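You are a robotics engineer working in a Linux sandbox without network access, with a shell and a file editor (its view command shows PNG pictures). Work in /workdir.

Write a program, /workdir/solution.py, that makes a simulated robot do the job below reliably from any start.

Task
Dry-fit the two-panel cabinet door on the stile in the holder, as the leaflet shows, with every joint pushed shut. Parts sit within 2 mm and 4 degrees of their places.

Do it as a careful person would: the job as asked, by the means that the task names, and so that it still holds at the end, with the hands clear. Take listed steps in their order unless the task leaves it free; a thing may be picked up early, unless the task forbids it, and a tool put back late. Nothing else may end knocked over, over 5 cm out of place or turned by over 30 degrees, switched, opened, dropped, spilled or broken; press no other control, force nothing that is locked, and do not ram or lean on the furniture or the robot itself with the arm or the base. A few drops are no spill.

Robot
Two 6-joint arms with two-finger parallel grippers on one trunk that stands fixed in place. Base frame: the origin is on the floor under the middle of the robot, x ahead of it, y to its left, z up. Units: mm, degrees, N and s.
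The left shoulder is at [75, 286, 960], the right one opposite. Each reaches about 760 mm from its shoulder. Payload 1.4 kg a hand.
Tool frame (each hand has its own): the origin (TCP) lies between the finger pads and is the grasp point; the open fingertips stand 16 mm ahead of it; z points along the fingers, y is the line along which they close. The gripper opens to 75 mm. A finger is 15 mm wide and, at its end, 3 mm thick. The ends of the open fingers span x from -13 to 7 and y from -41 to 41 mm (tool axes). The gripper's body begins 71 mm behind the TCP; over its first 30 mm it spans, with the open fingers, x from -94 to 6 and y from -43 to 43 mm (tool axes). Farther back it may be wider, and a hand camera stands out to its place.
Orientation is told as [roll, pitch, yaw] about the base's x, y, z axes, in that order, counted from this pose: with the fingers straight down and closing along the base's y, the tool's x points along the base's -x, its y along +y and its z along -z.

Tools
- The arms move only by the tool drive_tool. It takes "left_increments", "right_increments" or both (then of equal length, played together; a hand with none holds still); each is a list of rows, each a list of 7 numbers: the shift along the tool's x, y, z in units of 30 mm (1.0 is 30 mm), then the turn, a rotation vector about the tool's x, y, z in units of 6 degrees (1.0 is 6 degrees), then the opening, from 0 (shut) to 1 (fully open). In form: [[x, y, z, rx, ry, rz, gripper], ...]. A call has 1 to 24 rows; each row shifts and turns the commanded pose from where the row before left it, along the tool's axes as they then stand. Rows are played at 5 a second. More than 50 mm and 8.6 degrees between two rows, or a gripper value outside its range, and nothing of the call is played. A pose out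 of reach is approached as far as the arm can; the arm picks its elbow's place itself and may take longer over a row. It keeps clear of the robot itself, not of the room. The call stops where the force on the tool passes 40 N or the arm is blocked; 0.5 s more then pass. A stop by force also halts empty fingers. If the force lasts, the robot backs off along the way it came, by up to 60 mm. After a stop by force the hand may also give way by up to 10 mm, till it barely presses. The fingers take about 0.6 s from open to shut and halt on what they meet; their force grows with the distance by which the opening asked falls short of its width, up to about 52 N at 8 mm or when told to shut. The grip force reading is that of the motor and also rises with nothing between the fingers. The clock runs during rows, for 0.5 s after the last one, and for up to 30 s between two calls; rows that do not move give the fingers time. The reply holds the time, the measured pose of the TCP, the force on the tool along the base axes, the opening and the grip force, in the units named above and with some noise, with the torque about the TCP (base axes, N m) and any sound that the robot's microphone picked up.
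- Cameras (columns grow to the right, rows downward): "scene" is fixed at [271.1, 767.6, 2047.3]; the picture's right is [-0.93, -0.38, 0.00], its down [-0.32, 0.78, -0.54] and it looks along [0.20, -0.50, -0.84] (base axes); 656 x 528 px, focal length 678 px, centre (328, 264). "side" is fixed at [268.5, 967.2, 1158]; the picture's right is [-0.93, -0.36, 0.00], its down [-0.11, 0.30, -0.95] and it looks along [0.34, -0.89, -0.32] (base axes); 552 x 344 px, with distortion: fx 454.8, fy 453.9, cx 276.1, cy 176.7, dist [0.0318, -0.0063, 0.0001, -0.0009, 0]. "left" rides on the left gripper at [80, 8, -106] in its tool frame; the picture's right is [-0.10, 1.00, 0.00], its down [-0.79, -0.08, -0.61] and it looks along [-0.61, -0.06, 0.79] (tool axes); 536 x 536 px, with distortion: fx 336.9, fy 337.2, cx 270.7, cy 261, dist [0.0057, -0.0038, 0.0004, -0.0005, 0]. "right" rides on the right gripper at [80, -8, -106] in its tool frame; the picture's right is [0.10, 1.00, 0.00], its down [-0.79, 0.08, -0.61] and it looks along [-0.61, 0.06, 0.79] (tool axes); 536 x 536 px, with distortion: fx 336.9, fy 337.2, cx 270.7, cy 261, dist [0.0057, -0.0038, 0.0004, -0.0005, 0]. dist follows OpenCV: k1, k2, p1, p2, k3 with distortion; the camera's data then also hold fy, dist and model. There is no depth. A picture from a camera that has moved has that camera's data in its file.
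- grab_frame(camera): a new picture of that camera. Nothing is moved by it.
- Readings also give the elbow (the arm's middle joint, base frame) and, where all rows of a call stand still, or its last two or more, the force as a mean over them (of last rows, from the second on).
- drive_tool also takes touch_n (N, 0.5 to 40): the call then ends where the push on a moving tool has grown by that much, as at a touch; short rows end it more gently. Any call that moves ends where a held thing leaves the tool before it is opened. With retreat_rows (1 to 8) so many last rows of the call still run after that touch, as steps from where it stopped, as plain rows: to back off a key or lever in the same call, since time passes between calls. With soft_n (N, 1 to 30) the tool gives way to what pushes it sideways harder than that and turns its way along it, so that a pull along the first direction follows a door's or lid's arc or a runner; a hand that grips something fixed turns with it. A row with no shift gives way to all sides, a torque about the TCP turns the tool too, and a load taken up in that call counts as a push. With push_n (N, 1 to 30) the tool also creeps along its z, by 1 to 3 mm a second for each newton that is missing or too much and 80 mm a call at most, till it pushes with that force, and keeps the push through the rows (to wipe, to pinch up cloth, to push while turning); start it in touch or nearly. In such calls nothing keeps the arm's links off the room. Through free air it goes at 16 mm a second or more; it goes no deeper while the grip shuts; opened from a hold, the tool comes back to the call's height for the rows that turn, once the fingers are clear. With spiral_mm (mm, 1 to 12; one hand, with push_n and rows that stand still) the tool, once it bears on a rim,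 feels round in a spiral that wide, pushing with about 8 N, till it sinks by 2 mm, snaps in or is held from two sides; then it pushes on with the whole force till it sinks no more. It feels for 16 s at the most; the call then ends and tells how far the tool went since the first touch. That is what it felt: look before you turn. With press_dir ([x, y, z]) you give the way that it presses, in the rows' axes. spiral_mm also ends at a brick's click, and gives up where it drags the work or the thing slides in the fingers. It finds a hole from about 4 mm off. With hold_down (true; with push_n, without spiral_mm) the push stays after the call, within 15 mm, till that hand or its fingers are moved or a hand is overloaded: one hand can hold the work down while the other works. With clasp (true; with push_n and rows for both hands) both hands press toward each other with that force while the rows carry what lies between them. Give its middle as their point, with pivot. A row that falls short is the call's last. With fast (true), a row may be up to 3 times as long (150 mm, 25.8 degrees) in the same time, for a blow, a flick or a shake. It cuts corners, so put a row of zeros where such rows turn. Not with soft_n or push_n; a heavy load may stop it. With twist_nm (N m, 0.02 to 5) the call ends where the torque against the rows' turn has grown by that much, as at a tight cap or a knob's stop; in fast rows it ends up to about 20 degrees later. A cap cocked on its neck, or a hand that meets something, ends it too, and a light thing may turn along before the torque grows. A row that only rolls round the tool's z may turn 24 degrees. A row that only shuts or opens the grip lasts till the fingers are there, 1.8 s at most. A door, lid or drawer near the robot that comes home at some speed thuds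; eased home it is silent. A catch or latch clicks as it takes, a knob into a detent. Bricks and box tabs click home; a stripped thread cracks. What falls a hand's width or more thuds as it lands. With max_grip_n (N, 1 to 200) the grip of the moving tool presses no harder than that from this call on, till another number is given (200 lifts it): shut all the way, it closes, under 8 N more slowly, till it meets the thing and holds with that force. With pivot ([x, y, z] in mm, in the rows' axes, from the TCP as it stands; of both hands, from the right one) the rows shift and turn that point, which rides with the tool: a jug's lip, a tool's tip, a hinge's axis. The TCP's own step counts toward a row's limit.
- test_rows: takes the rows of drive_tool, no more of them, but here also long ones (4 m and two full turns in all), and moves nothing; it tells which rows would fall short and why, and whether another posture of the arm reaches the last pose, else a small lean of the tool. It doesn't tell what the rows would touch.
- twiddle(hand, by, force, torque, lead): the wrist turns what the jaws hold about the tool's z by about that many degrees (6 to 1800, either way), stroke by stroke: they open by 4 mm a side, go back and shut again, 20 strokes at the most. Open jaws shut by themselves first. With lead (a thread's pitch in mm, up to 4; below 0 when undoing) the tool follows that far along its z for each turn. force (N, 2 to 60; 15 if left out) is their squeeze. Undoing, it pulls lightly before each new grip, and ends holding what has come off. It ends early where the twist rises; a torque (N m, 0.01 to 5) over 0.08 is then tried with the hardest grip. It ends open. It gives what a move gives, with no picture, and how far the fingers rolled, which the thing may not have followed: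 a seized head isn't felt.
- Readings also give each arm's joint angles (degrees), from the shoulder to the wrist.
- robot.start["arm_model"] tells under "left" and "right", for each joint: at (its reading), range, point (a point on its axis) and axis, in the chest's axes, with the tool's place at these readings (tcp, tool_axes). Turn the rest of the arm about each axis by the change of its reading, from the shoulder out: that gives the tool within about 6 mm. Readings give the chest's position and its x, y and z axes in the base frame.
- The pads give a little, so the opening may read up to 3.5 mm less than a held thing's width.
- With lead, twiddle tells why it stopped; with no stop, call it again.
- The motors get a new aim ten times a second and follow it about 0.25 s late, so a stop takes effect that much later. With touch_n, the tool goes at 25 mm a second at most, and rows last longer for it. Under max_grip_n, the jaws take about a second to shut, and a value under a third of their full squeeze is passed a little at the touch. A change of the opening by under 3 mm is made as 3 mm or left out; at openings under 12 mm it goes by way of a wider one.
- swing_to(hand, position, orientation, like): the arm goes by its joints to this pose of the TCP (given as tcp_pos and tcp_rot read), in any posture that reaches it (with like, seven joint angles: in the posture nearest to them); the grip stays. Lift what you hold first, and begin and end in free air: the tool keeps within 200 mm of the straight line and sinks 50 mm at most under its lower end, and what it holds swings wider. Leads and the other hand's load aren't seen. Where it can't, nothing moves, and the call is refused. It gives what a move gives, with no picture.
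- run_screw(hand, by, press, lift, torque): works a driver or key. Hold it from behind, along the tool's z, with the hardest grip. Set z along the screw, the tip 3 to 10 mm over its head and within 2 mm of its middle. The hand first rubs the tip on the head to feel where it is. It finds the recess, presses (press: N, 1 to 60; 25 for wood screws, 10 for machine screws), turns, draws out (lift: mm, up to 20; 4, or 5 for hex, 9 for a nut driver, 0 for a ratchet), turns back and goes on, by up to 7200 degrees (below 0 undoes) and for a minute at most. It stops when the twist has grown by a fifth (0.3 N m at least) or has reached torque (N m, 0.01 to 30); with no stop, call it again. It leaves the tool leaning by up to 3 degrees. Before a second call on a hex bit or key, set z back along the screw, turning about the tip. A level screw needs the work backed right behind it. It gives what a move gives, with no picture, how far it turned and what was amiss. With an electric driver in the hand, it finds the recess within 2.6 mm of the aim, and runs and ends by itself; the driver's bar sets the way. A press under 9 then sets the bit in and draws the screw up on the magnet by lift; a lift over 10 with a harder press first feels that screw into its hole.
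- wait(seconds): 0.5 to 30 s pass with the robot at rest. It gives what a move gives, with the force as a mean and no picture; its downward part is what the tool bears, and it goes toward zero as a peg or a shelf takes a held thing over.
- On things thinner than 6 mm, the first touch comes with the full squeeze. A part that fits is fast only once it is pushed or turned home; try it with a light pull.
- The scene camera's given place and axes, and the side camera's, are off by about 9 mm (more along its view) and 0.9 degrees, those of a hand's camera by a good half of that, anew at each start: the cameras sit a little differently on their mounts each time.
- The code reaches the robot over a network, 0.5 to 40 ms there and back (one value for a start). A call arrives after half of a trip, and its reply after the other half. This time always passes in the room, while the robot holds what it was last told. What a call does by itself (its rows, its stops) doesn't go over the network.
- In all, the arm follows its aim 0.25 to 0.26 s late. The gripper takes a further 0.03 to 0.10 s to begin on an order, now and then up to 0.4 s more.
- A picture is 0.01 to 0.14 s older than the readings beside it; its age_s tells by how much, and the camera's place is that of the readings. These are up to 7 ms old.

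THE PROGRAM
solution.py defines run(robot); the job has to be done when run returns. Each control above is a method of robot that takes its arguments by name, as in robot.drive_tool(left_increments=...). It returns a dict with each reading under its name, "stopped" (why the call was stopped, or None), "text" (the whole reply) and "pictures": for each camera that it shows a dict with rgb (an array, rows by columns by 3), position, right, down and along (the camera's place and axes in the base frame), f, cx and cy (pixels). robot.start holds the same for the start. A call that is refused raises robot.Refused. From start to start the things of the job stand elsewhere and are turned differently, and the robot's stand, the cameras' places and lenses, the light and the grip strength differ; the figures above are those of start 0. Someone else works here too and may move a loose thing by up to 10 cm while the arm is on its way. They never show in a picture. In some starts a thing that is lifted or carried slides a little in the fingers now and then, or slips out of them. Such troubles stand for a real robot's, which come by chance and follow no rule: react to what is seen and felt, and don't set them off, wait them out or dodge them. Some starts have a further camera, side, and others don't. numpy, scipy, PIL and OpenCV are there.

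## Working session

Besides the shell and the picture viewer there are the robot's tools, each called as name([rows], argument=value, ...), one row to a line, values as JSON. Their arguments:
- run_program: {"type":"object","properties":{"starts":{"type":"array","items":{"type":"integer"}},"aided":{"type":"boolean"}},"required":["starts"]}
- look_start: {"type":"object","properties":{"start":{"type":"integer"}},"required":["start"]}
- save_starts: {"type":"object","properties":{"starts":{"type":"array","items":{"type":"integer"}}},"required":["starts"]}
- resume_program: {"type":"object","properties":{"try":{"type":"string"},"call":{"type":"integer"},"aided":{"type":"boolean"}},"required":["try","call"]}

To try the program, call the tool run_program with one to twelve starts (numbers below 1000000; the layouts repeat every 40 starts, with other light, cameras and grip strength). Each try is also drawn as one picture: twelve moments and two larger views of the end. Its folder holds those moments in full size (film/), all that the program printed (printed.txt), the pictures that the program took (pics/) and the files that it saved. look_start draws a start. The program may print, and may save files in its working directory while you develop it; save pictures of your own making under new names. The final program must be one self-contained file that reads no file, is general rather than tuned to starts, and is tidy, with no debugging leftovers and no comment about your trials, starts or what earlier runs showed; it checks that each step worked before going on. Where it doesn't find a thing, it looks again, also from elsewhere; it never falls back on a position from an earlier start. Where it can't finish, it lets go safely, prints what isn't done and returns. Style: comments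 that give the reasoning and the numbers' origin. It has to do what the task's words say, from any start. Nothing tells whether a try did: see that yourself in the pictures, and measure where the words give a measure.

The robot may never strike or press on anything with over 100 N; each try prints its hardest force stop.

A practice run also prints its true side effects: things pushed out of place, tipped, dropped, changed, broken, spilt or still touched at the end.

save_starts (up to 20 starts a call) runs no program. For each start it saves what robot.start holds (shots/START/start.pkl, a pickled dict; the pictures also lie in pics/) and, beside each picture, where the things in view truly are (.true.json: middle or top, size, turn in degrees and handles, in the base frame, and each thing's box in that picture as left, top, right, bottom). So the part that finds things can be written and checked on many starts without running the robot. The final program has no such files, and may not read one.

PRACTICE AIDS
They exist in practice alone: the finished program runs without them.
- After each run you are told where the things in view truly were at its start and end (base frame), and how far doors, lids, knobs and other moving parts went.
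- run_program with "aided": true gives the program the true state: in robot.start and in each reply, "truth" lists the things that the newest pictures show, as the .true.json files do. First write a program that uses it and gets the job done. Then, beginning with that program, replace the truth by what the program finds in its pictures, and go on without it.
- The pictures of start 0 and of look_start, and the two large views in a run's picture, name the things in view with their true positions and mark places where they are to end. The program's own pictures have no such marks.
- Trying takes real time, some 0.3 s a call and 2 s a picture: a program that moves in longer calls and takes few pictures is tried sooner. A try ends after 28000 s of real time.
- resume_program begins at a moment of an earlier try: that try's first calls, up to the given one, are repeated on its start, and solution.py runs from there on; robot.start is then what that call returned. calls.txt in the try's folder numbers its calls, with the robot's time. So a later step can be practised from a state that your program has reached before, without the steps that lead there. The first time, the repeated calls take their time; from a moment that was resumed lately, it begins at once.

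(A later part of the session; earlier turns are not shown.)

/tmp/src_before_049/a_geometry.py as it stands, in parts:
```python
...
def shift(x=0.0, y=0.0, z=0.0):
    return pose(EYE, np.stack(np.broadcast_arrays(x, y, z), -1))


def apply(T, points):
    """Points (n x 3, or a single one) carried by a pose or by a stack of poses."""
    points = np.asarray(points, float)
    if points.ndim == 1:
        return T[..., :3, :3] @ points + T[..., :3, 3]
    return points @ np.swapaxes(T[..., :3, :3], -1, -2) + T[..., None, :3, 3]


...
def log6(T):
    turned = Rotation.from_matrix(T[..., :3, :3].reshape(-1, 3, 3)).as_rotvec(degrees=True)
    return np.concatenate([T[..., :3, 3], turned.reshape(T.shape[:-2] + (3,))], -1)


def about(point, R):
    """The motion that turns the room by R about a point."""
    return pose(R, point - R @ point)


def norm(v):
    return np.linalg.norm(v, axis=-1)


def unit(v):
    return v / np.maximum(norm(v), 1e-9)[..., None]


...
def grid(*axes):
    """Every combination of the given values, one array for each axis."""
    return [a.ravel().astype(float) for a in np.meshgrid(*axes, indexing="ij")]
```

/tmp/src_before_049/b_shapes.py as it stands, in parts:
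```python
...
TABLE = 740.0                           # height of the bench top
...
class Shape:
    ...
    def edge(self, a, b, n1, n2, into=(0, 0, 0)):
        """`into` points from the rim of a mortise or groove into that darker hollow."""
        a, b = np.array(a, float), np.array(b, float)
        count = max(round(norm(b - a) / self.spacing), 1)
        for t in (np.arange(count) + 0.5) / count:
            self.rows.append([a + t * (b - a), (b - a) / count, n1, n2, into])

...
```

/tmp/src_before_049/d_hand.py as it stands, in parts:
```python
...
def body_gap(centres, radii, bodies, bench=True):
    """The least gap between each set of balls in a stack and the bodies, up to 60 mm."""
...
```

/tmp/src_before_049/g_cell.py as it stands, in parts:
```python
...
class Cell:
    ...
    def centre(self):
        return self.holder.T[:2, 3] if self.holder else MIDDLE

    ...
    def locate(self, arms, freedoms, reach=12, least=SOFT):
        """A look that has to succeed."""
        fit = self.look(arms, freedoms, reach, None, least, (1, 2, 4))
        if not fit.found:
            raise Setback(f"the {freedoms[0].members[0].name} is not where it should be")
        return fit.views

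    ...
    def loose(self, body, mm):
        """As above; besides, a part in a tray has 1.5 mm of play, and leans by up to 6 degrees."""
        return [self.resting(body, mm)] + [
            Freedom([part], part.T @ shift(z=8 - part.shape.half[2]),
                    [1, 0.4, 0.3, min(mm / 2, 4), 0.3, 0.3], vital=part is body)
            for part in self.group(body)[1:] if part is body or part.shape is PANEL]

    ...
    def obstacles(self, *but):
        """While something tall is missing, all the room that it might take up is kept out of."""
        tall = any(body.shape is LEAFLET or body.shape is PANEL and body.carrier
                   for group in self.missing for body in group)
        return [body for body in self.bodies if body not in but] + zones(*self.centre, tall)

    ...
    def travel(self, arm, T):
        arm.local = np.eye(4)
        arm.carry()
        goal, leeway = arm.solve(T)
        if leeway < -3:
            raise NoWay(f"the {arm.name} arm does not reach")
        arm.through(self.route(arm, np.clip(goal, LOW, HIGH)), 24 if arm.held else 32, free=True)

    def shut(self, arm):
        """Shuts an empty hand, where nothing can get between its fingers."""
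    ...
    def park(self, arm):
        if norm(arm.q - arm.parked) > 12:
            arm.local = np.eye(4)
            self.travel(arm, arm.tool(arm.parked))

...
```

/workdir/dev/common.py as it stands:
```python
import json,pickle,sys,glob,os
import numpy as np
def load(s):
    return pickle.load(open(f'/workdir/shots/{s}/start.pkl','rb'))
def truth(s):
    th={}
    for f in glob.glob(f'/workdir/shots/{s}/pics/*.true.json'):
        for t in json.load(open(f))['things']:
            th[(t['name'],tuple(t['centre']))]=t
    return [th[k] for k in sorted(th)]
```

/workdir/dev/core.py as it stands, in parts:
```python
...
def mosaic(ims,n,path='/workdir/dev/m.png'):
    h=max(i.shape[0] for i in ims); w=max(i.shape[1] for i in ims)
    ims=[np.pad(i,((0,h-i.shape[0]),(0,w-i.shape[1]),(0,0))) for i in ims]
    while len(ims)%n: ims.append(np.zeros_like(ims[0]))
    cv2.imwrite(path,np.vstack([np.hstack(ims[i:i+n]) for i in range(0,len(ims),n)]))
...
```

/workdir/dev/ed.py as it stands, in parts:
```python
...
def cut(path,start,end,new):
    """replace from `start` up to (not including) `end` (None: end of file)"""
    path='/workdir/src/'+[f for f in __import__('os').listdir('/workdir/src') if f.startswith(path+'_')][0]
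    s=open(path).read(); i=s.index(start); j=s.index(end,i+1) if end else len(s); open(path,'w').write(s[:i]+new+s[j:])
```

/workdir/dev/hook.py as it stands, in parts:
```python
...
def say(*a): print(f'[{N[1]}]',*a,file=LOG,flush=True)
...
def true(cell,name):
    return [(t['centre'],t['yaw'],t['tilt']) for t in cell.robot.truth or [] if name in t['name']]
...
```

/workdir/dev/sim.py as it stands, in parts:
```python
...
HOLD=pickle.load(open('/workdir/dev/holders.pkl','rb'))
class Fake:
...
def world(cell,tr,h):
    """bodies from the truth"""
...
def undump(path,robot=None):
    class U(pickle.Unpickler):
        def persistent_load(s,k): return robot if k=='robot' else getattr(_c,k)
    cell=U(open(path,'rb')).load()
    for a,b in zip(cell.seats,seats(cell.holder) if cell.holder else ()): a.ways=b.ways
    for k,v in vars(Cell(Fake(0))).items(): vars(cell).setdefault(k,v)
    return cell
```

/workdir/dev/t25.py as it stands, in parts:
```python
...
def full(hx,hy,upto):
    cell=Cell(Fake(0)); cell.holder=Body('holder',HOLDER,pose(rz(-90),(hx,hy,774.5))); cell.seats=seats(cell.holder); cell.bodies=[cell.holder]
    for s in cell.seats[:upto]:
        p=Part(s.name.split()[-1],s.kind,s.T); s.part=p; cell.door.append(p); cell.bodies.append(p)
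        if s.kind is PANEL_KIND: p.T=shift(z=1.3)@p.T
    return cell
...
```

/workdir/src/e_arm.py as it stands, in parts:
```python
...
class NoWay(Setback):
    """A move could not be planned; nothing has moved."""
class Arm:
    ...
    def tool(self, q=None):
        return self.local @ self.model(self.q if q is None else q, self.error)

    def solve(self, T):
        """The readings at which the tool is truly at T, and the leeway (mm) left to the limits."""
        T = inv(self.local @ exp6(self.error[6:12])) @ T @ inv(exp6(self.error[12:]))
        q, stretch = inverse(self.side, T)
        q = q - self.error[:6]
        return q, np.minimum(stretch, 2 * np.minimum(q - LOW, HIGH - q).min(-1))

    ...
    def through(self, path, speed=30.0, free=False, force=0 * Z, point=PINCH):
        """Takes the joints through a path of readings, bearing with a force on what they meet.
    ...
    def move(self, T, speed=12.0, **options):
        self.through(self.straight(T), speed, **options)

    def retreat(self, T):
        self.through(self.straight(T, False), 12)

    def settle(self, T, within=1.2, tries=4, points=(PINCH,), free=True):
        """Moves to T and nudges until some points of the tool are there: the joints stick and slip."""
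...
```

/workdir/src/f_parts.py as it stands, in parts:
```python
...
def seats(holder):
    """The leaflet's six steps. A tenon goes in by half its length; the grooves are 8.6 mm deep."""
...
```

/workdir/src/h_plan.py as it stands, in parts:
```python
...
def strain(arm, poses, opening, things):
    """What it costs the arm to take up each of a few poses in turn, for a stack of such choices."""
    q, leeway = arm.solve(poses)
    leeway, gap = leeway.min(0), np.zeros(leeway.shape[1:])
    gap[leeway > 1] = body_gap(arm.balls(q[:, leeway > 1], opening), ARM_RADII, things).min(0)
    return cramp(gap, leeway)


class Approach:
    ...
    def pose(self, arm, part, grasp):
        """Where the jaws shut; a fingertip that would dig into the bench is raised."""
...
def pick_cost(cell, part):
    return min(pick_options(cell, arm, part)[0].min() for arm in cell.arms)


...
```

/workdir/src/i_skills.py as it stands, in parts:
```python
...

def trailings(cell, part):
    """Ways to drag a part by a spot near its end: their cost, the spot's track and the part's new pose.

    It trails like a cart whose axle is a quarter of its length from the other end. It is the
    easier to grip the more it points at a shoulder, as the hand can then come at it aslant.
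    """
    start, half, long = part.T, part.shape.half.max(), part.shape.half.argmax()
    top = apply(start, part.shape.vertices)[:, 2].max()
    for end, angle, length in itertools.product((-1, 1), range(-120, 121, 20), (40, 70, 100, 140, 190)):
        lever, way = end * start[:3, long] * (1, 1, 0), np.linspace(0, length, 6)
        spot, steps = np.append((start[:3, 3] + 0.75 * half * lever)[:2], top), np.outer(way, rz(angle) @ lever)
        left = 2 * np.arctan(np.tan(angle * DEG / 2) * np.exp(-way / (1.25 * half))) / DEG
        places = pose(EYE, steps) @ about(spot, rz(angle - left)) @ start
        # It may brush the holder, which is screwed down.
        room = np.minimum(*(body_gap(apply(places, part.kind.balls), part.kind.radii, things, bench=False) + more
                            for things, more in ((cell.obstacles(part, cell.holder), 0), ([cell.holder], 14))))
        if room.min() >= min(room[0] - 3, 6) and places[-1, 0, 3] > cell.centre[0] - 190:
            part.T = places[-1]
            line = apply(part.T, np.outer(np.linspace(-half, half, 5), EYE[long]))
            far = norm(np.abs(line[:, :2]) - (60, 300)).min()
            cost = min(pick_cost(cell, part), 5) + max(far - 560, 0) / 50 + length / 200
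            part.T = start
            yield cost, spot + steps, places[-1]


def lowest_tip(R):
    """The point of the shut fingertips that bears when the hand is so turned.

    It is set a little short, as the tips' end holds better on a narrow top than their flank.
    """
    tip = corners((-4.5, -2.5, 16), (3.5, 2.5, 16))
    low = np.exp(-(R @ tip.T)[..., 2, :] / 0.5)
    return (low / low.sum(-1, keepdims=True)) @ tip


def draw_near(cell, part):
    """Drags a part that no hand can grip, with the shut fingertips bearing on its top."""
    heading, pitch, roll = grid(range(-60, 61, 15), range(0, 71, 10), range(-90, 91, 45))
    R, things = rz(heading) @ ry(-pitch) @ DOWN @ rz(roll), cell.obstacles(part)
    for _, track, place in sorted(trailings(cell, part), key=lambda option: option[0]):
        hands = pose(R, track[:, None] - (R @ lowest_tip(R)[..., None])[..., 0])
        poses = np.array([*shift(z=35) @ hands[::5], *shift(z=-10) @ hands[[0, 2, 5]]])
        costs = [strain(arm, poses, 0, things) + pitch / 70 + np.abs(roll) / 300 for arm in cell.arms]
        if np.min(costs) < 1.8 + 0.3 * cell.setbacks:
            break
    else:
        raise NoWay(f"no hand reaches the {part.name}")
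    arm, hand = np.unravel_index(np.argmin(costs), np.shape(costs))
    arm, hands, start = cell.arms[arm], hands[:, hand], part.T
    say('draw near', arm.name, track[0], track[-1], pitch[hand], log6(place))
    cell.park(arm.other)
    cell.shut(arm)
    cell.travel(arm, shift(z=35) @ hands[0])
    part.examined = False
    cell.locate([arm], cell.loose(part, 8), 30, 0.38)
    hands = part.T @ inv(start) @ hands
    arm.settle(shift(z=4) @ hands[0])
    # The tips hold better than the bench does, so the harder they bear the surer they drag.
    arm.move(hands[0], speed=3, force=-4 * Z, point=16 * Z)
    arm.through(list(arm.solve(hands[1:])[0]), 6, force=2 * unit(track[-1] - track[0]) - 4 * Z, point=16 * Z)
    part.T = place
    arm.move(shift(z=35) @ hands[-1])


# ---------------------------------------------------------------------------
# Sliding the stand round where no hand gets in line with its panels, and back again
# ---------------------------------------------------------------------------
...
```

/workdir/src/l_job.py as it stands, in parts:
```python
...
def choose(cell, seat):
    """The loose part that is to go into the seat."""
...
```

```bash
cd /workdir; PYTHONPATH=dev python3 - <<'E'
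from ed import *
cut('i','def trailings(','def lowest_tip(','''def trailings(cell, part):
    """Ways to pull a part by its far edge near an end: their cost, the fingertips' track, its new pose.

    It trails like a cart whose axle is a quarter of its length from the other end. It is the
    easier to grip the more it points at a shoulder, as the hand can then come at it aslant.
    """
    start, half, long = part.T, part.shape.half.max(), part.shape.half.argmax()
    reach = apply(start, part.shape.vertices) - start[:3, 3]
    for end, side, angle, length in itertools.product((-1, 1), (-1, 1), (60, 80, 100, 120),
                                                      (30, 50, 75, 105, 140)):
        lever, way = end * start[:3, long] * (1, 1, 0), np.linspace(0, length, 6)
        behind = side * np.cross(lever, Z)
        spot = start[:3, 3] + 0.75 * half * lever + (reach @ behind).max() * behind
        left = 2 * np.arctan(np.tan(angle * DEG / 2) * np.exp(-way / (1.25 * half))) / DEG
        motions = pose(EYE, np.outer(way, rz(side * angle) @ lever)) @ about(spot, rz(side * (angle - left)))
        places = motions @ start
        # It may brush the holder, which is screwed down.
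        room = np.minimum(*(body_gap(apply(places, part.kind.balls), part.kind.radii, things, bench=False) + more
                            for things, more in ((cell.obstacles(part, cell.holder), 0), ([cell.holder], 14))))
        if left[-1] > 40 and room.min() >= min(room[0] - 3, 6) and places[-1, 0, 3] > cell.centre[0] - 190:
            part.T = places[-1]
            line = apply(part.T, np.outer(np.linspace(-half, half, 5), EYE[long]))
            far = norm(np.abs(line[:, :2]) - (60, 300)).min()
            cost = min(pick_cost(cell, part), 5) + max(far - 560, 0) / 50 + length / 200
            part.T = start
            tips = np.append((spot + 14 * behind)[:2], max(spot[2] + reach[:, 2].max() - 6, TABLE + 8))
            yield cost, apply(motions, tips), places[-1]


''')
cut('i','def draw_near(','# -----','''def draw_near(cell, part):
    """Rakes in a part that no hand can grip, with the shut fingers hooked over its far edge."""
    heading, pitch, roll = grid(range(-60, 61, 15), (0, 20, 35, 45, 53, 60, 65, 70, 75), range(-90, 91, 45))
    R, things = rz(heading) @ ry(-pitch) @ DOWN @ rz(roll), cell.obstacles(part)
    for _, track, place in sorted(trailings(cell, part), key=lambda option: option[0]):
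        hands = pose(R, track[:, None] - (R @ lowest_tip(R)[..., None])[..., 0])
        poses = np.array([*shift(z=35) @ hands[::5], *shift(z=-3) @ hands[[0, 2, 5]]])
        costs = [strain(arm, poses, 0, things) + pitch / 70 + np.abs(roll) / 300 for arm in cell.arms]
        if np.min(costs) < 2.2 + 0.3 * cell.setbacks:
            break
    else:
        raise NoWay(f"no hand reaches the {part.name}")
    arm, hand = np.unravel_index(np.argmin(costs), np.shape(costs))
    arm, hands, start = cell.arms[arm], hands[:, hand], part.T
    say('draw near', arm.name, track[0], track[-1], heading[hand], pitch[hand], roll[hand], np.min(costs), log6(place))
    cell.park(arm.other)
    cell.shut(arm)
    cell.travel(arm, shift(z=35) @ hands[0])
    part.examined = False
    cell.locate([arm], cell.loose(part, 8), 30, 0.38)
    hands = part.T @ inv(start) @ hands
    arm.settle(shift(z=10) @ hands[0])
    # Friction alone would not do: the fingers hold no better than the bench does.
    arm.move(hands[0], speed=3, force=-2 * Z, point=16 * Z)
    arm.through(list(arm.solve(hands[1:])[0]), 6, force=1.5 * unit(track[-1] - track[0]) - 3 * Z, point=16 * Z)
    say('raked', log6(inv(hands[-1]) @ arm.tool()), true(cell, part.name))
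    part.T = place
    arm.retreat(shift(z=35) @ hands[-1])


''')
E
cat dev/sim.py; cat dev/x1.py; grep -n "STILE\b" src/b_shapes.py | head; cat > dev/t50.py <<'E'
from sim import *
cell=undump('/workdir/runs/047_start134/state0194.pkl',Fake(14))
for b in cell.bodies:
    if b.name=='stile': print(log6(b.T), pick_cost(cell,b))
part=choose(cell,cell.seats[0]); print(log6(part.T))
t=time.time()
heading, pitch, roll = grid(range(-60, 61, 15), (0, 20, 35, 45, 53, 60, 65, 70, 75), range(-90, 91, 45))
R, things = rz(heading) @ ry(-pitch) @ DOWN @ rz(roll), cell.obstacles(part)
for c, track, place in sorted(trailings(cell, part), key=lambda option: option[0]):
    hands = pose(R, track[:, None] - (R @ lowest_tip(R)[..., None])[..., 0])
    poses = np.array([*shift(z=35) @ hands[::5], *shift(z=-3) @ hands[[0, 2, 5]]])
    costs = np.array([strain(arm, poses, 0, things) + pitch / 70 + np.abs(roll) / 300 for arm in cell.arms])
    a,h=np.unravel_index(costs.argmin(),costs.shape)
    print('%.2f'%c,track[0],track[-1],'%.2f'%costs.min(),a,heading[h],pitch[h],roll[h])
print(time.time()-t)
E
cd dev; python3 t50.py
```

```text
from core import *
HOLD=pickle.load(open('/workdir/dev/holders.pkl','rb'))
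class Fake:
    def __init__(s,n): s.start=load(n)
def world(cell,tr,h):
    """bodies from the truth"""
    cell.holder=Body('holder',HOLDER,pose(rz(-90),(h[0],h[1],774.5))); W=dict(stile=[],rail=[],tenon=[],panel=[])
    for t in tr:
        n=t['name']; c=np.array(t['centre'],float); R=rz(t['yaw'])
        if n=='door stile':
            if t['tilt']>45: R=R@rx(90 if np.sin(np.radians(t['yaw']))<0 else -90)
            else: c[2]+=.5
            W['stile'].append(Part('stile',STILE_KIND,pose(R,c)))
        elif 'rail' in n: W['rail'].append(Part(n,NARROW_KIND if 'narrow' in n else WIDE_KIND,pose(R@rx(90),c)))
        elif n=='beech tenon': W['tenon'].append(Part('tenon',TENON_KIND,pose(R,c)))
        elif n=='door panel': W['panel'].append(Part('panel',PANEL_KIND,pose(R,c)))
        elif n=='tenon block': W['block']=Body('block',BLOCK,pose(R,c))
    if len(W['panel'])==2: W['stand']=Body('stand',STAND,pose(W['panel'][0].T[:3,:3],np.r_[(W['panel'][0].T+W['panel'][1].T)[:2,3]/2,753]))
    cell.bodies=[cell.holder]+W['stile']+W['rail']+W['tenon']+W['panel']+[W[k] for k in('block','stand') if k in W]
    for p in W['tenon']: p.carrier=W.get('block')
    for p in W['panel']: p.carrier=W.get('stand')
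    return W

def leaflet(cell,c,yaw):
    sh=Shape().solid(np.array([(x,y,z) for x in(-210,210) for y,z in((-97,-133),(97,-133),(0,133))],float)).done()
    sh.boxes=[(np.array([0,0,z]),np.array([210,97*(133-z+22)/266,22])) for z in np.linspace(-111,111,6)]
    cell.bodies.append(Body('leaflet',sh,pose(rz(yaw),c)))

import core as _c
_named={id(v):k for k,v in vars(_c).items() if isinstance(v,(Shape,Kind))}
def dump(cell,path):
    class P(pickle.Pickler):
        def persistent_id(s,o): return 'robot' if o is cell.robot else _named.get(id(o))
    with open(path,'wb') as f: P(f).dump(cell)
def undump(path,robot=None):
    class U(pickle.Unpickler):
        def persistent_load(s,k): return robot if k=='robot' else getattr(_c,k)
    cell=U(open(path,'rb')).load()
    for a,b in zip(cell.seats,seats(cell.holder) if cell.holder else ()): a.ways=b.ways
    for k,v in vars(Cell(Fake(0))).items(): vars(cell).setdefault(k,v)
    return cell
from hook import *
import hook, traceback
def go(robot):
    robot=Spy(robot); cell=undump('/workdir/runs/047_start134/state0194.pkl',robot)
    for a in cell.arms: a.read(robot.start); a.anchor()
    try:
        survey(cell)
        part=choose(cell,cell.seats[0]); arm=cell.right; cell.shut(arm)
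        def tr():
            cell.view(arm); return [t for t in true(cell,'stile') if t[0][0]>650]
        for pitch,roll,force in [(60,0,4),(60,0,10),(60,90,6),(60,-90,6),(50,0,10),(60,45,8),(75,0,8)]:
            end=-np.sign(part.T[1,0]); spot=apply(part.T,end*150*X); spot[2]=760.5
            R=rz(-5)@ry(-pitch)@DOWN@rz(roll); H=pose(R,spot-R@lowest_tip(R))
            print('== pitch',pitch,'roll',roll,'F',force,'leeway',arm.solve(H)[1].round(),lowest_tip(R))
            try:
                cell.travel(arm,shift(z=35)@H); cell.locate([arm],cell.loose(part,8),30,.38); t0=tr()
                spot=apply(part.T,end*150*X); spot[2]+=10; H=pose(R,spot-R@lowest_tip(R))
                arm.settle(shift(z=4)@H); arm.move(H,speed=3,force=-force*Z,point=16*Z)
                print(' on',(arm.tool()-H)[:3,3],arm.force)
                for d in (10,20,35):
                    arm.move(shift(-d)@H,speed=4,force=-force*Z-2*X,point=16*Z); print(' ',d,(arm.tool()-H)[:3,3],arm.force)
                arm.move(shift(-35,0,35)@H); print(' ',t0,tr())
                cell.locate([arm],cell.loose(part,12),45,.38)
            except Setback as e: print('SB',e)
    except Exception: print(traceback.format_exc()[-900:])
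166:STILE = stile_shape()
[554.9  39.1 750.8  70.2 -67.  -67.2] 0.5472782925143599
[ 784.8 -270.6  751.4   58.8  -82.9  -82.6] inf
[ 784.8 -270.6  751.4   58.8  -82.9  -82.6]
6.98 [ 793.7 -131.   757. ] [ 866.1 -204.8  757. ] inf 0 -60.0 0.0 -90.0
7.11 [ 793.7 -131.   757. ] [ 845.1 -183.6  757. ] inf 0 -60.0 0.0 -90.0
7.20 [ 793.7 -131.   757. ] [ 861.6 -163.1  757. ] inf 0 -60.0 0.0 -90.0
7.23 [ 793.7 -131.   757. ] [ 827.8 -166.   757. ] inf 0 -60.0 0.0 -90.0
7.26 [ 793.7 -131.   757. ] [ 838.8 -152.3  757. ] inf 0 -60.0 0.0 -90.0
7.32 [ 793.7 -131.   757. ] [ 814.1 -152.   757. ] inf 0 -60.0 0.0 -90.0
7.33 [ 793.7 -131.   757. ] [ 820.7 -143.7  757. ] inf 0 -60.0 0.0 -90.0
7.36 [ 793.7 -131.   757. ] [ 844.4 -135.9  757. ] inf 0 -60.0 0.0 -90.0
7.37 [ 793.7 -131.   757. ] [ 824.  -133.9  757. ] inf 0 -60.0 0.0 -90.0
7.38 [ 793.7 -131.   757. ] [ 869.8 -138.6  757. ] inf 0 -60.0 0.0 -90.0
7.44 [ 793.7 -131.   757. ] [ 823.7 -123.7  757. ] inf 0 -60.0 0.0 -90.0
7.48 [ 793.7 -131.   757. ] [ 843.8 -119.   757. ] inf 0 -60.0 0.0 -90.0
7.59 [ 793.7 -131.   757. ] [ 868.9 -113.1  757. ] inf 0 -60.0 0.0 -90.0
7.80 [ 862.9 -154.5  757. ] [ 843.5 -130.5  757. ] inf 0 -60.0 0.0 -90.0
7.82 [ 862.9 -154.5  757. ] [ 837.  -138.3  757. ] inf 0 -60.0 0.0 -90.0
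8.03 [ 862.9 -154.5  757. ] [ 830.5 -114.5  757. ] inf 0 -60.0 0.0 -90.0
8.17 [ 706.7 -386.6  757. ] [ 726.1 -410.7  757. ] 0.71 1 0.0 45.0 0.0
8.25 [ 706.7 -386.6  757. ] [ 735.7 -382.4  757. ] 0.80 1 0.0 45.0 0.0
8.28 [ 706.7 -386.6  757. ] [ 732.6 -402.8  757. ] 0.78 1 0.0 45.0 0.0
8.30 [ 706.7 -386.6  757. ] [ 735.9 -393.   757. ] 0.82 1 0.0 45.0 0.0
8.59 [ 706.7 -386.6  757. ] [ 739.1 -426.7  757. ] 0.92 1 30.0 53.0 -45.0
8.75 [ 706.7 -386.6  757. ] [ 749.9 -413.6  757. ] 0.97 1 30.0 53.0 -45.0
8.79 [ 706.7 -386.6  757. ] [ 755.1 -379.6  757. ] 0.95 1 30.0 53.0 -45.0
8.82 [ 706.7 -386.6  757. ] [ 755.5 -397.3  757. ] 0.99 1 30.0 53.0 -45.0
8.99 [ 706.7 -386.6  757. ] [ 755.4 -446.6  757. ] 1.16 1 0.0 60.0 90.0
9.18 [ 706.7 -386.6  757. ] [ 771.7 -427.   757. ] 1.19 1 15.0 60.0 -45.0
9.31 [ 706.7 -386.6  757. ] [ 780.1 -402.6  757. ] 1.42 1 30.0 60.0 -45.0
9.33 [ 706.7 -386.6  757. ] [ 779.6 -376.3  757. ] 1.31 1 30.0 60.0 -45.0
9.46 [ 706.7 -386.6  757. ] [ 798.1 -443.1  757. ] 1.31 1 15.0 60.0 -90.0
9.52 [ 706.7 -386.6  757. ] [ 829.  -461.6  757. ] inf 0 -60.0 0.0 -90.0
9.63 [ 706.7 -386.6  757. ] [ 809.9 -409.   757. ] 1.63 1 30.0 65.0 -90.0
9.68 [ 706.7 -386.6  757. ] [ 844.9 -416.4  757. ] inf 0 -60.0 0.0 -90.0
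9.78 [ 706.7 -386.6  757. ] [ 809.1 -372.3  757. ] 1.53 1 30.0 65.0 -90.0
10.01 [ 706.7 -386.6  757. ] [ 843.8 -367.6  757. ] inf 0 -60.0 0.0 -90.0
5.971006631851196
```

```bash
cd /workdir/dev; cat > t51.py <<'E'
from sim import *
cell=undump('/workdir/runs/047_start134/state0194.pkl',Fake(14))
im=np.full((900,1400,3),255,np.uint8)
def uv(p): return np.column_stack([700-p[:,1],1050-p[:,0]]).round().astype(np.int32)
for b in cell.bodies:
    print(b.name,b.T[:3,3].round())
    for h in b.shape.hulls: cv2.polylines(im,[cv2.convexHull(uv(apply(b.T,h)))],True,(0,0,0),1)
for s in(-1,1): cv2.circle(im,(700-300*s,1050-60),800,(0,0,255),1)
cv2.imwrite('m.png',im[:750])
print(STILE.half, HOLDER.half)
E
python3 t51.py
```

```text
holder [663.  61. 774.]
leaflet [948. 372. 764.]
stile [555.  39. 751.]
block [ 512. -265.  750.]
tenon [ 472. -221.  766.]
tenon [ 521. -234.  766.]
tenon [ 569. -247.  766.]
tenon [ 455. -283.  766.]
tenon [ 503. -297.  766.]
tenon [ 552. -310.  766.]
stand [ 674. -250.  754.]
panel [ 645. -255.  819.]
panel [ 701. -247.  819.]
rail [533. 393. 750.]
rail [484. 289. 750.]
rail [637. 546. 751.]
stile [ 785. -271.  751.]
[180.   10.   22.5] [197.5  45.   21. ]
```

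View /workdir/dev/m.png

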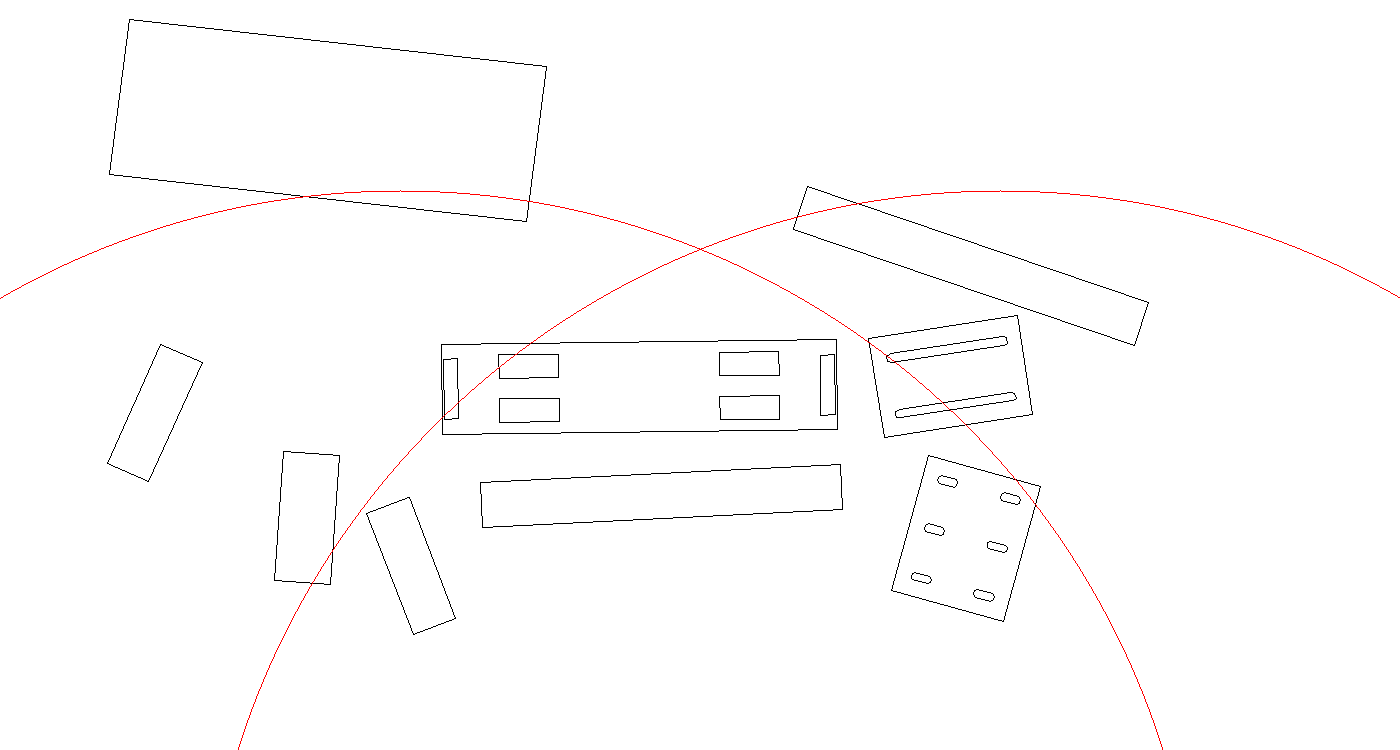

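```bash
cd /workdir/dev; ls ../shots | tr '\n' ' '; cat core.py | head -40; grep -l "world(" *.py | head -20; ls -t ../runs | head -60 | tr '\n' ' '; grep -l "draw near" ../runs/*/trace.txt
```

```text
0 1 10 11 12 13 14 15 16 17 18 19 2 20 21 22 23 24 25 26 27 28 29 3 30 31 32 33 34 35 36 37 38 39 4 40 41 42 43 44 45 46 47 48 49 5 50 51 52 53 54 55 56 57 58 59 6 7 8 9 import glob,sys,pickle,json,time,os
_src=''.join(open(f).read() for f in sorted(glob.glob('/workdir/src/[a-z]_*.py')))
exec(compile(_src,'/workdir/dev/all.py','exec')); open('/workdir/dev/all.py','w').write(_src)
from common import load,truth
np.set_printoptions(precision=1,suppress=True,linewidth=170)
def draw(v,bodies,scene=None,k=1,im=None,col=(0,255,0)):
    if im is None: im=cv2.resize(v.rgb[:,:,::-1],None,fx=k,fy=k,interpolation=cv2.INTER_CUBIC)
    for b in bodies:
        e=Edges(v,b,bodies if scene is None else scene)
        for u in e.uv: cv2.circle(im,(int((u[0]+.5)*k),int((u[1]+.5)*k)),1 if k>1 else 0,col,-1)
    return im
def mosaic(ims,n,path='/workdir/dev/m.png'):
    h=max(i.shape[0] for i in ims); w=max(i.shape[1] for i in ims)
    ims=[np.pad(i,((0,h-i.shape[0]),(0,w-i.shape[1]),(0,0))) for i in ims]
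    while len(ims)%n: ims.append(np.zeros_like(ims[0]))
    cv2.imwrite(path,np.vstack([np.hstack(ims[i:i+n]) for i in range(0,len(ims),n)]))
def truth_bodies(tr):
    B=[]
    for t in tr:
        sh={'door stile':STILE,'narrow rail':NARROW_RAIL,'wide rail':WIDE_RAIL,'door panel':PANEL,'tenon block':BLOCK,'panel stand':STAND,'beech tenon':TENON}.get(t['name'])
        if sh is None: continue
        c=list(t['centre'])
        if sh is STILE and t['tilt']==0: c[2]+=.5
        B.append(Body(t['name'],sh,pose(rz(t['yaw'])@rx(90 if t['tilt']==90 else 0),c)))
    return B
sim.py
t10.py
t13.py
t16.py
t17.py
t22.py
t23.py
t31.py
t32.py
t33.py
t34.py
t9.py
048_start134 047_start137 047_start134 047_start122 047_start127 047_start155 047_start158 047_start130 047_start120 047_start143 047_start156 047_start125 047_start154 046_start97 046_start85 046_start96 046_start80 046_start82 046_start90 045_start65 045_start74 045_start68 045_start54 044_start77 043_start77 042_start46 041_start46 040_start77 039_start50 038_start69 037_start69 036_start77 036_start50 036_start69 036_start41 036_start44 036_start72 036_start46 036_start56 035_start42 034_start59 032_start59 032_start42 032_start69 032_start44 032_start50 032_start41 032_start56 032_start77 031_start0 031_start35 031_start6 031_start21 030_start21 029_start22 029_start12 029_start7 029_start3 029_start9 029_start20 ../runs/045_start54/trace.txt
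../runs/045_start65/trace.txt
../runs/046_start80/trace.txt
../runs/046_start85/trace.txt
../runs/047_start134/trace.txt
```

```bash
cd /workdir/dev; cat t34.py | head -20; cat > t52.py <<'E'
from sim import *
tiles=[]
for n in range(40):
    cell=Cell(Fake(n)); tr={ (t['name'],tuple(np.round(t['centre']))):t for t in truth(n) if 'centre' in t}.values() if not isinstance(truth(n),dict) else None
    W=world(cell,tr,HOLD[n]); cell.missing=[]
    cs=[pick_cost(cell,s) for s in W['stile']]
    print(n,HOLD[n],[(s.T[:3,3].round().tolist(),round(c,1)) for s,c in zip(W['stile'],cs)], ['%.1f'%pick_cost(cell,r) for r in W['rail']])
    if max(cs)>1.9:
        im=np.full((600,1400,3),255,np.uint8)
        def uv(p): return np.column_stack([700-p[:,1],1000-p[:,0]]).round().astype(np.int32)
        for b in cell.bodies:
            for h in b.shape.hulls: cv2.polylines(im,[cv2.convexHull(uv(apply(b.T,h)))],True,(0,0,0),2)
        for s in(-1,1): cv2.circle(im,(700-300*s,1000-60),700,(0,0,255),2)
        cv2.putText(im,f'{n} '+' '.join('%.1f'%c for c in cs),(20,50),0,1.6,(255,0,0),3)
        tiles.append(cv2.resize(im,None,fx=.45,fy=.45,interpolation=cv2.INTER_AREA))
mosaic(tiles,3)
E
cat common.py | head -20; python3 t52.py
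```

```text
from sim import *
import core as C
class Stop(Exception): pass
def say(*a):
    print(*a); raise Stop
C.say=say
for n in map(int,sys.argv[1:]):
    cell=Cell(Fake(n)); h=HOLD[n][1]; h=np.round((h[:2]-[-3,-10])/50)*50+[-3,-10]; W=world(cell,truth(n),h); t0=time.time()
    for a in cell.arms: a.q=a.parked
    cell.missing=[]; cell.seats=seats(cell.holder); s=cell.seats[0]; p=choose(cell,s)
    for o in sorted(trailings(cell,p),key=lambda o:o[0])[:6]: print('  %.1f'%o[0],o[1][0],o[1][-1],o[2][:3,3],o[2][:3,0])
    print(n,time.time()-t0)
    try: draw_near(cell,p)
    except (Stop,NoWay) as e: print(repr(e))
import json,pickle,sys,glob,os
import numpy as np
def load(s):
    return pickle.load(open(f'/workdir/shots/{s}/start.pkl','rb'))
def truth(s):
    th={}
    for f in glob.glob(f'/workdir/shots/{s}/pics/*.true.json'):
        for t in json.load(open(f))['things']:
            th[(t['name'],tuple(t['centre']))]=t
    return [th[k] for k in sorted(th)]Traceback (most recent call last):
  File "/workdir/dev/t52.py", line 5, in <module>
    W=world(cell,tr,HOLD[n]); cell.missing=[]
  File "/workdir/dev/sim.py", line 7, in world
    cell.holder=Body('holder',HOLDER,pose(rz(-90),(h[0],h[1],774.5))); W=dict(stile=[],rail=[],tenon=[],panel=[])
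                                     ~~~~^^^^^^^^^^^^^^^^^^^^^^^^^^^
  File "/workdir/dev/all.py", line 50, in pose
    R, p = np.asarray(R, float), np.asarray(p, float)
                                 ~~~~~~~~~~^^^^^^^^^^
ValueError: setting an array element with a sequence. The requested array has an inhomogeneous shape after 1 dimensions. The detected shape was (3,) + inhomogeneous part.
```

```bash
cd /workdir/dev; sed -i 's/W=world(cell,tr,HOLD\[n\]); cell.missing=\[\]/h=HOLD[n][1]; h=np.round((h[:2]-[-3,-10])\/50)*50+[-3,-10]; W=world(cell,truth(n),h); cell.missing=[]/; s/print(n,HOLD\[n\],/print(n,h,/' t52.py; python3 t52.py | sed 's/np.float64//g'
```

```text
0 [647. -60.] [([437.0, -79.0, 750.0], (0.5)), ([666.0, -74.0, 774.0], (0.6))] ['0.3', '0.3', '0.3']
1 [597. -10.] [([409.0, -6.0, 750.0], (0.5)), ([695.0, -37.0, 762.0], (2.5))] ['0.3', '0.3', '0.3']
2 [ 547. -110.] [([373.0, -102.0, 750.0], (0.5)), ([617.0, -134.0, 774.0], (0.0))] ['0.3', '0.3', '0.3']
3 [497. -60.] [([334.0, -107.0, 750.0], (0.5)), ([569.0, 3.0, 762.0], (0.3))] ['0.3', '0.3', '0.3']
4 [547.  90.] [([365.0, 111.0, 750.0], (0.5)), ([578.0, 53.0, 774.0], (0.0))] ['0.3', '0.3', '0.3']
5 [597. -60.] [([433.0, -93.0, 750.0], (0.5)), ([587.0, -35.0, 774.0], (0.4))] ['0.3', '0.3', '0.3']
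6 [647.  90.] [([440.0, 58.0, 750.0], (0.5)), ([719.0, 164.0, 762.0], (3.6))] ['0.3', '0.3', '0.3']
7 [597.  40.] [([384.0, 4.0, 750.0], (0.5)), ([639.0, 50.0, 774.0], (0.4))] ['0.3', '0.3', '0.3']
8 [547. -60.] [([385.0, -37.0, 750.0], (0.5)), ([540.0, -73.0, 774.0], (0.0))] ['0.3', '0.3', '0.3']
9 [547.  40.] [([371.0, 41.0, 750.0], (0.5)), ([638.0, 96.0, 762.0], (0.6))] ['0.3', '0.3', '0.3']
10 [597.  90.] [([343.0, 134.0, 762.0], (0.0)), ([462.0, 114.0, 750.0], (0.5))] ['0.3', '0.4', '0.3']
11 [597.  90.] [([411.0, 77.0, 750.0], (0.5)), ([656.0, 15.0, 774.0], (0.4))] ['0.3', '0.3', '0.3']
12 [547. -10.] [([347.0, -42.0, 750.0], (0.5)), ([596.0, -23.0, 774.0], (0.4))] ['0.3', '0.3', '0.3']
13 [547.  90.] [([381.0, 99.0, 750.0], (0.5)), ([629.0, 26.0, 772.0], (0.4))] ['0.3', '0.3', '0.3']
14 [647.  90.] [([539.0, 69.0, 750.0], (0.6)), ([806.0, -200.0, 762.0], (inf))] ['0.3', '0.6', '0.3']
15 [597. -60.] [([384.0, -83.0, 750.0], (0.5)), ([630.0, -64.0, 774.0], (0.3))] ['0.3', '0.3', '0.3']
16 [497. -10.] [([346.0, -47.0, 750.0], (0.5)), ([564.0, 41.0, 762.0], (0.2))] ['0.3', '0.3', '0.3']
17 [647.  90.] [([499.0, 83.0, 750.0], (0.5)), ([647.0, 90.0, 774.0], (1.0))] ['0.3', '0.3', '0.3']
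18 [ 497. -110.] [([334.0, -87.0, 750.0], (0.5)), ([584.0, -95.0, 772.0], (0.0))] ['0.3', '0.3', '0.3']
19 [597.  40.] [([417.0, 56.0, 750.0], (0.5)), ([651.0, 71.0, 774.0], (0.4))] ['0.3', '0.3', '0.3']
20 [547. -60.] [([412.0, -78.0, 750.0], (0.5)), ([547.0, -60.0, 774.0], (0.1))] ['0.3', '0.3', '0.3']
21 [597.  40.] [([355.0, 11.0, 762.0], (0.0)), ([441.0, -5.0, 750.0], (0.5))] ['0.3', '0.3', '0.3']
22 [ 497. -110.] [([324.0, -91.0, 750.0], (0.5)), ([503.0, -84.0, 774.0], (0.0))] ['0.3', '0.3', '0.3']
23 [ 497. -110.] [([400.0, -65.0, 750.0], (0.5)), ([640.0, -93.0, 762.0], (0.7))] ['0.3', '0.3', '0.3']
24 [597.  40.] [([410.0, 26.0, 750.0], (0.5)), ([639.0, 70.0, 774.0], (0.4))] ['0.3', '0.3', '0.3']
25 [597.  40.] [([419.0, 37.0, 750.0], (0.5)), ([677.0, 176.0, 750.0], (inf))] ['0.3', '0.3', '0.3']
26 [ 547. -110.] [([372.0, -107.0, 750.0], (0.5)), ([618.0, -56.0, 774.0], (0.2))] ['0.3', '0.3', '0.3']
27 [547.  90.] [([382.0, 59.0, 750.0], (0.5)), ([629.0, 268.0, 750.0], (1.0))] ['0.3', '0.3', '0.3']
28 [547. -60.] [([443.0, -57.0, 750.0], (0.5)), ([667.0, -120.0, 750.0], (1.2))] ['0.3', '0.3', '0.3']
29 [547. -60.] [([392.0, -88.0, 750.0], (0.5)), ([611.0, 37.0, 762.0], (0.7))] ['0.3', '0.3', '0.3']
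30 [ 547. -110.] [([384.0, -90.0, 750.0], (0.5)), ([639.0, -158.0, 772.0], (0.2))] ['0.3', '0.3', '0.3']
31 [547. -60.] [([431.0, -43.0, 750.0], (0.5)), ([635.0, -34.0, 762.0], (0.7))] ['0.3', '0.3', '0.3']
32 [ 597. -110.] [([427.0, -153.0, 750.0], (0.5)), ([503.0, -145.0, 759.0], (0.2))] ['0.3', '0.3', '0.3']
33 [547. -60.] [([378.0, -56.0, 750.0], (0.5)), ([629.0, -37.0, 762.0], (0.8))] ['0.3', '0.3', '0.3']
34 [547.  40.] [([438.0, 46.0, 750.0], (0.5)), ([631.0, 14.0, 750.0], (2.6))] ['0.3', '0.3', '0.3']
35 [647. -10.] [([490.0, -25.0, 750.0], (0.6)), ([647.0, -10.0, 774.0], (1.5))] ['0.3', '0.3', '0.3']
36 [ 597. -110.] [([488.0, -104.0, 750.0], (0.5)), ([597.0, -110.0, 774.0], (0.3))] ['0.3', '0.3', '0.3']
37 [647.  90.] [([462.0, 46.0, 750.0], (0.5)), ([558.0, 81.0, 762.0], (0.2))] ['0.3', '0.4', '0.3']
38 [647.  40.] [([449.0, 53.0, 750.0], (0.5)), ([700.0, 250.0, 762.0], (0.7))] ['0.3', '0.3', '0.3']
39 [547. -10.] [([411.0, -31.0, 750.0], (0.5)), ([651.0, -27.0, 772.0], (0.4))] ['0.3', '0.3', '0.3']
```

View /workdir/dev/m.png

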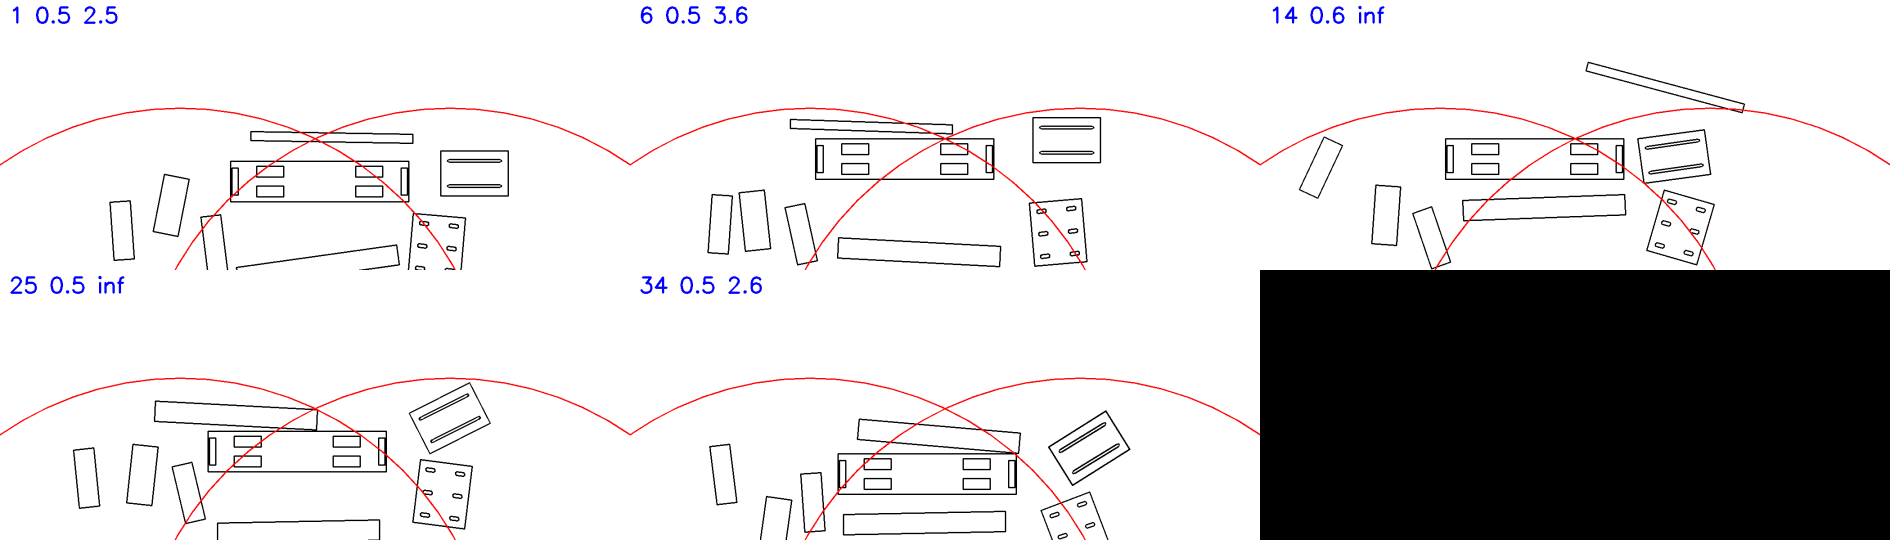

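```bash
cd /workdir; for r in 045_start54 045_start65 046_start80 046_start85 047_start134; do echo == $r; grep -n "draw near\|SETBACK\|=====\|examine stile" runs/$r/trace.txt | cut -c1-170 | grep -A3 -B1 "draw near" | head -24; done
```

```text
== 045_start54
64:[69] ===== lower stile
67:[71] draw near right [ 792.2 -340.3  786.3] [ 679.4 -423.2  786.3] 60.0 [ 750.1 -308.2  763.2   -0.1   -0.3 -121.6]
74:[89] examine stile right share 0.86/205 like 0.76 [ 815.4 -216.5  750.2   64.7  -76.3  -76.1]
78:[89] SETBACK no grasp gets the stile into its seat
79:[93] ===== lower stile
== 045_start65
65:[70] ===== lower stile
67:[72] draw near left [704.1 345.3 761.7] [661.6 400.9 761.7] 40.0 [679.4 267.  750.8 -72.6  63.3 -64. ]
73:[85] examine stile left share 0.76/195 like 0.65 [689.2 265.3 750.8 -68.8  69.5 -70.2]
78:[87] examine stile left share 0.75/200 like 0.67 [689.5 266.6 751.  -68.9  69.3 -70.2]
83:[91] examine stile right share 0.63/183 like 0.57 [692.5 265.  754.4 -90.6  91.4 -51.8]
== 046_start80
443:[817] ===== left panel
446:[818] draw near left [664.6  19.5 942.2] [664.3  20.3 942.2] 60.0 [663.3  19.6 870.    1.2  -0.6 -61.1]
525:[913] SETBACK not found: panel
526:[917] ===== left panel
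596:[992] SETBACK not found: panel
== 046_start85
490:[936] ===== left panel
493:[937] draw near left [595.   64.3 941.7] [593.6  64.9 941.7] 50.0 [594.5  63.  867.5   1.1   2.1 -72.5]
581:[1038] SETBACK not found: panel
582:[1042] ===== left panel
672:[1137] SETBACK not found: panel
== 047_start134
60:[67] ===== lower stile
64:[69] draw near right [ 793.2 -359.9  785.5] [ 679.7 -441.9  785.5] 60.0 [ 751.4 -327.4  762.7    0.3   -0.4 -122. ]
72:[84] examine stile right share 0.83/159 like 0.74 [ 810.2 -236.2  751.7   63.6  -77.2  -77.1]
75:[84] draw near right [ 785.  -368.8  762.4] [ 730.7 -413.1  762.4] 60.0 [ 779.  -287.   751.7   57.8  -84.4  -84.3]
83:[98] examine stile right share 0.86/182 like 0.82 [ 810.9 -236.5  750.4   63.6  -77.3  -77.2]
86:[98] draw near right [ 785.3 -369.   761. ] [ 731.  -413.1  761. ] 60.0 [ 779.5 -287.2  750.4   57.8  -84.5  -84.4]
93:[116] examine stile right share 0.86/183 like 0.81 [ 810.4 -237.5  750.3   63.7  -77.3  -77.2]
96:[116] draw near right [ 784.7 -370.   760.6] [ 730.3 -414.1  760.6] 60.0 [ 779.  -288.2  750.3   57.9  -84.6  -84.5]
103:[130] examine stile right share 0.85/181 like 0.80 [ 808.5 -239.3  750.3   63.4  -77.6  -77.5]
106:[130] draw near right [ 782.  -371.7  760.8] [ 727.4 -415.5  760.8] 60.0 [ 776.8 -289.8  750.3   57.6  -84.8  -84.7]
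113:[148] examine stile right share 0.85/177 like 0.81 [ 806.5 -240.6  750.5   63.1  -78.   -77.7]
116:[148] draw near right [ 778.8 -372.7  761.3] [ 740.8 -385.2  761.3] 60.0 [ 787.5 -258.6  750.5   58.3  -84.   -83.8]
122:[163] examine stile right share 0.83/177 like 0.74 [ 804.6 -241.1  751.2   62.6  -78.3  -78. ]
125:[163] draw near right [ 775.8 -373.   762.6] [ 744.2 -397.5  762.6] 60.0 [ 786.8 -269.4  751.2   59.2  -82.7  -82.4]
131:[178] examine stile right share 0.84/178 like 0.73 [ 802.8 -242.4  751.4   62.3  -78.6  -78.3]
134:[178] draw near right [ 773.1 -374.1  763. ] [ 741.3 -398.4  763. ] 60.0 [ 784.8 -270.6  751.4   58.8  -82.9  -82.6]
137:[190] SETBACK the stile keeps changing hands
138:[194] ===== lower stile
143:[198] examine stile right share 0.85/178 like 0.72 [ 801.2 -243.9  751.6   62.1  -78.9  -78.5]
146:[198] draw near right [ 770.7 -375.5  763.3] [ 667.2 -534.7  763.3] 50.0 [ 722.9 -411.8  751.6   55.5  -86.8  -86.5]
153:[213] examine stile right share 0.82/177 like 0.81 [ 802.8 -244.   750.5   62.7  -78.5  -78.3]
156:[213] draw near right [ 773.5 -375.8  761.1] [ 741.7 -400.1  761.1] 60.0 [ 784.9 -272.2  750.5   59.2  -82.8  -82.7]
162:[229] examine stile right share 0.85/181 like 0.74 [ 800.2 -245.2  751.1   62.1  -79.   -78.7]
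165:[229] draw near right [ 769.3 -376.6  762.4] [ 665.2 -535.5  762.4] 50.0 [ 721.3 -412.8  751.1   55.5  -87.   -86.7]
```

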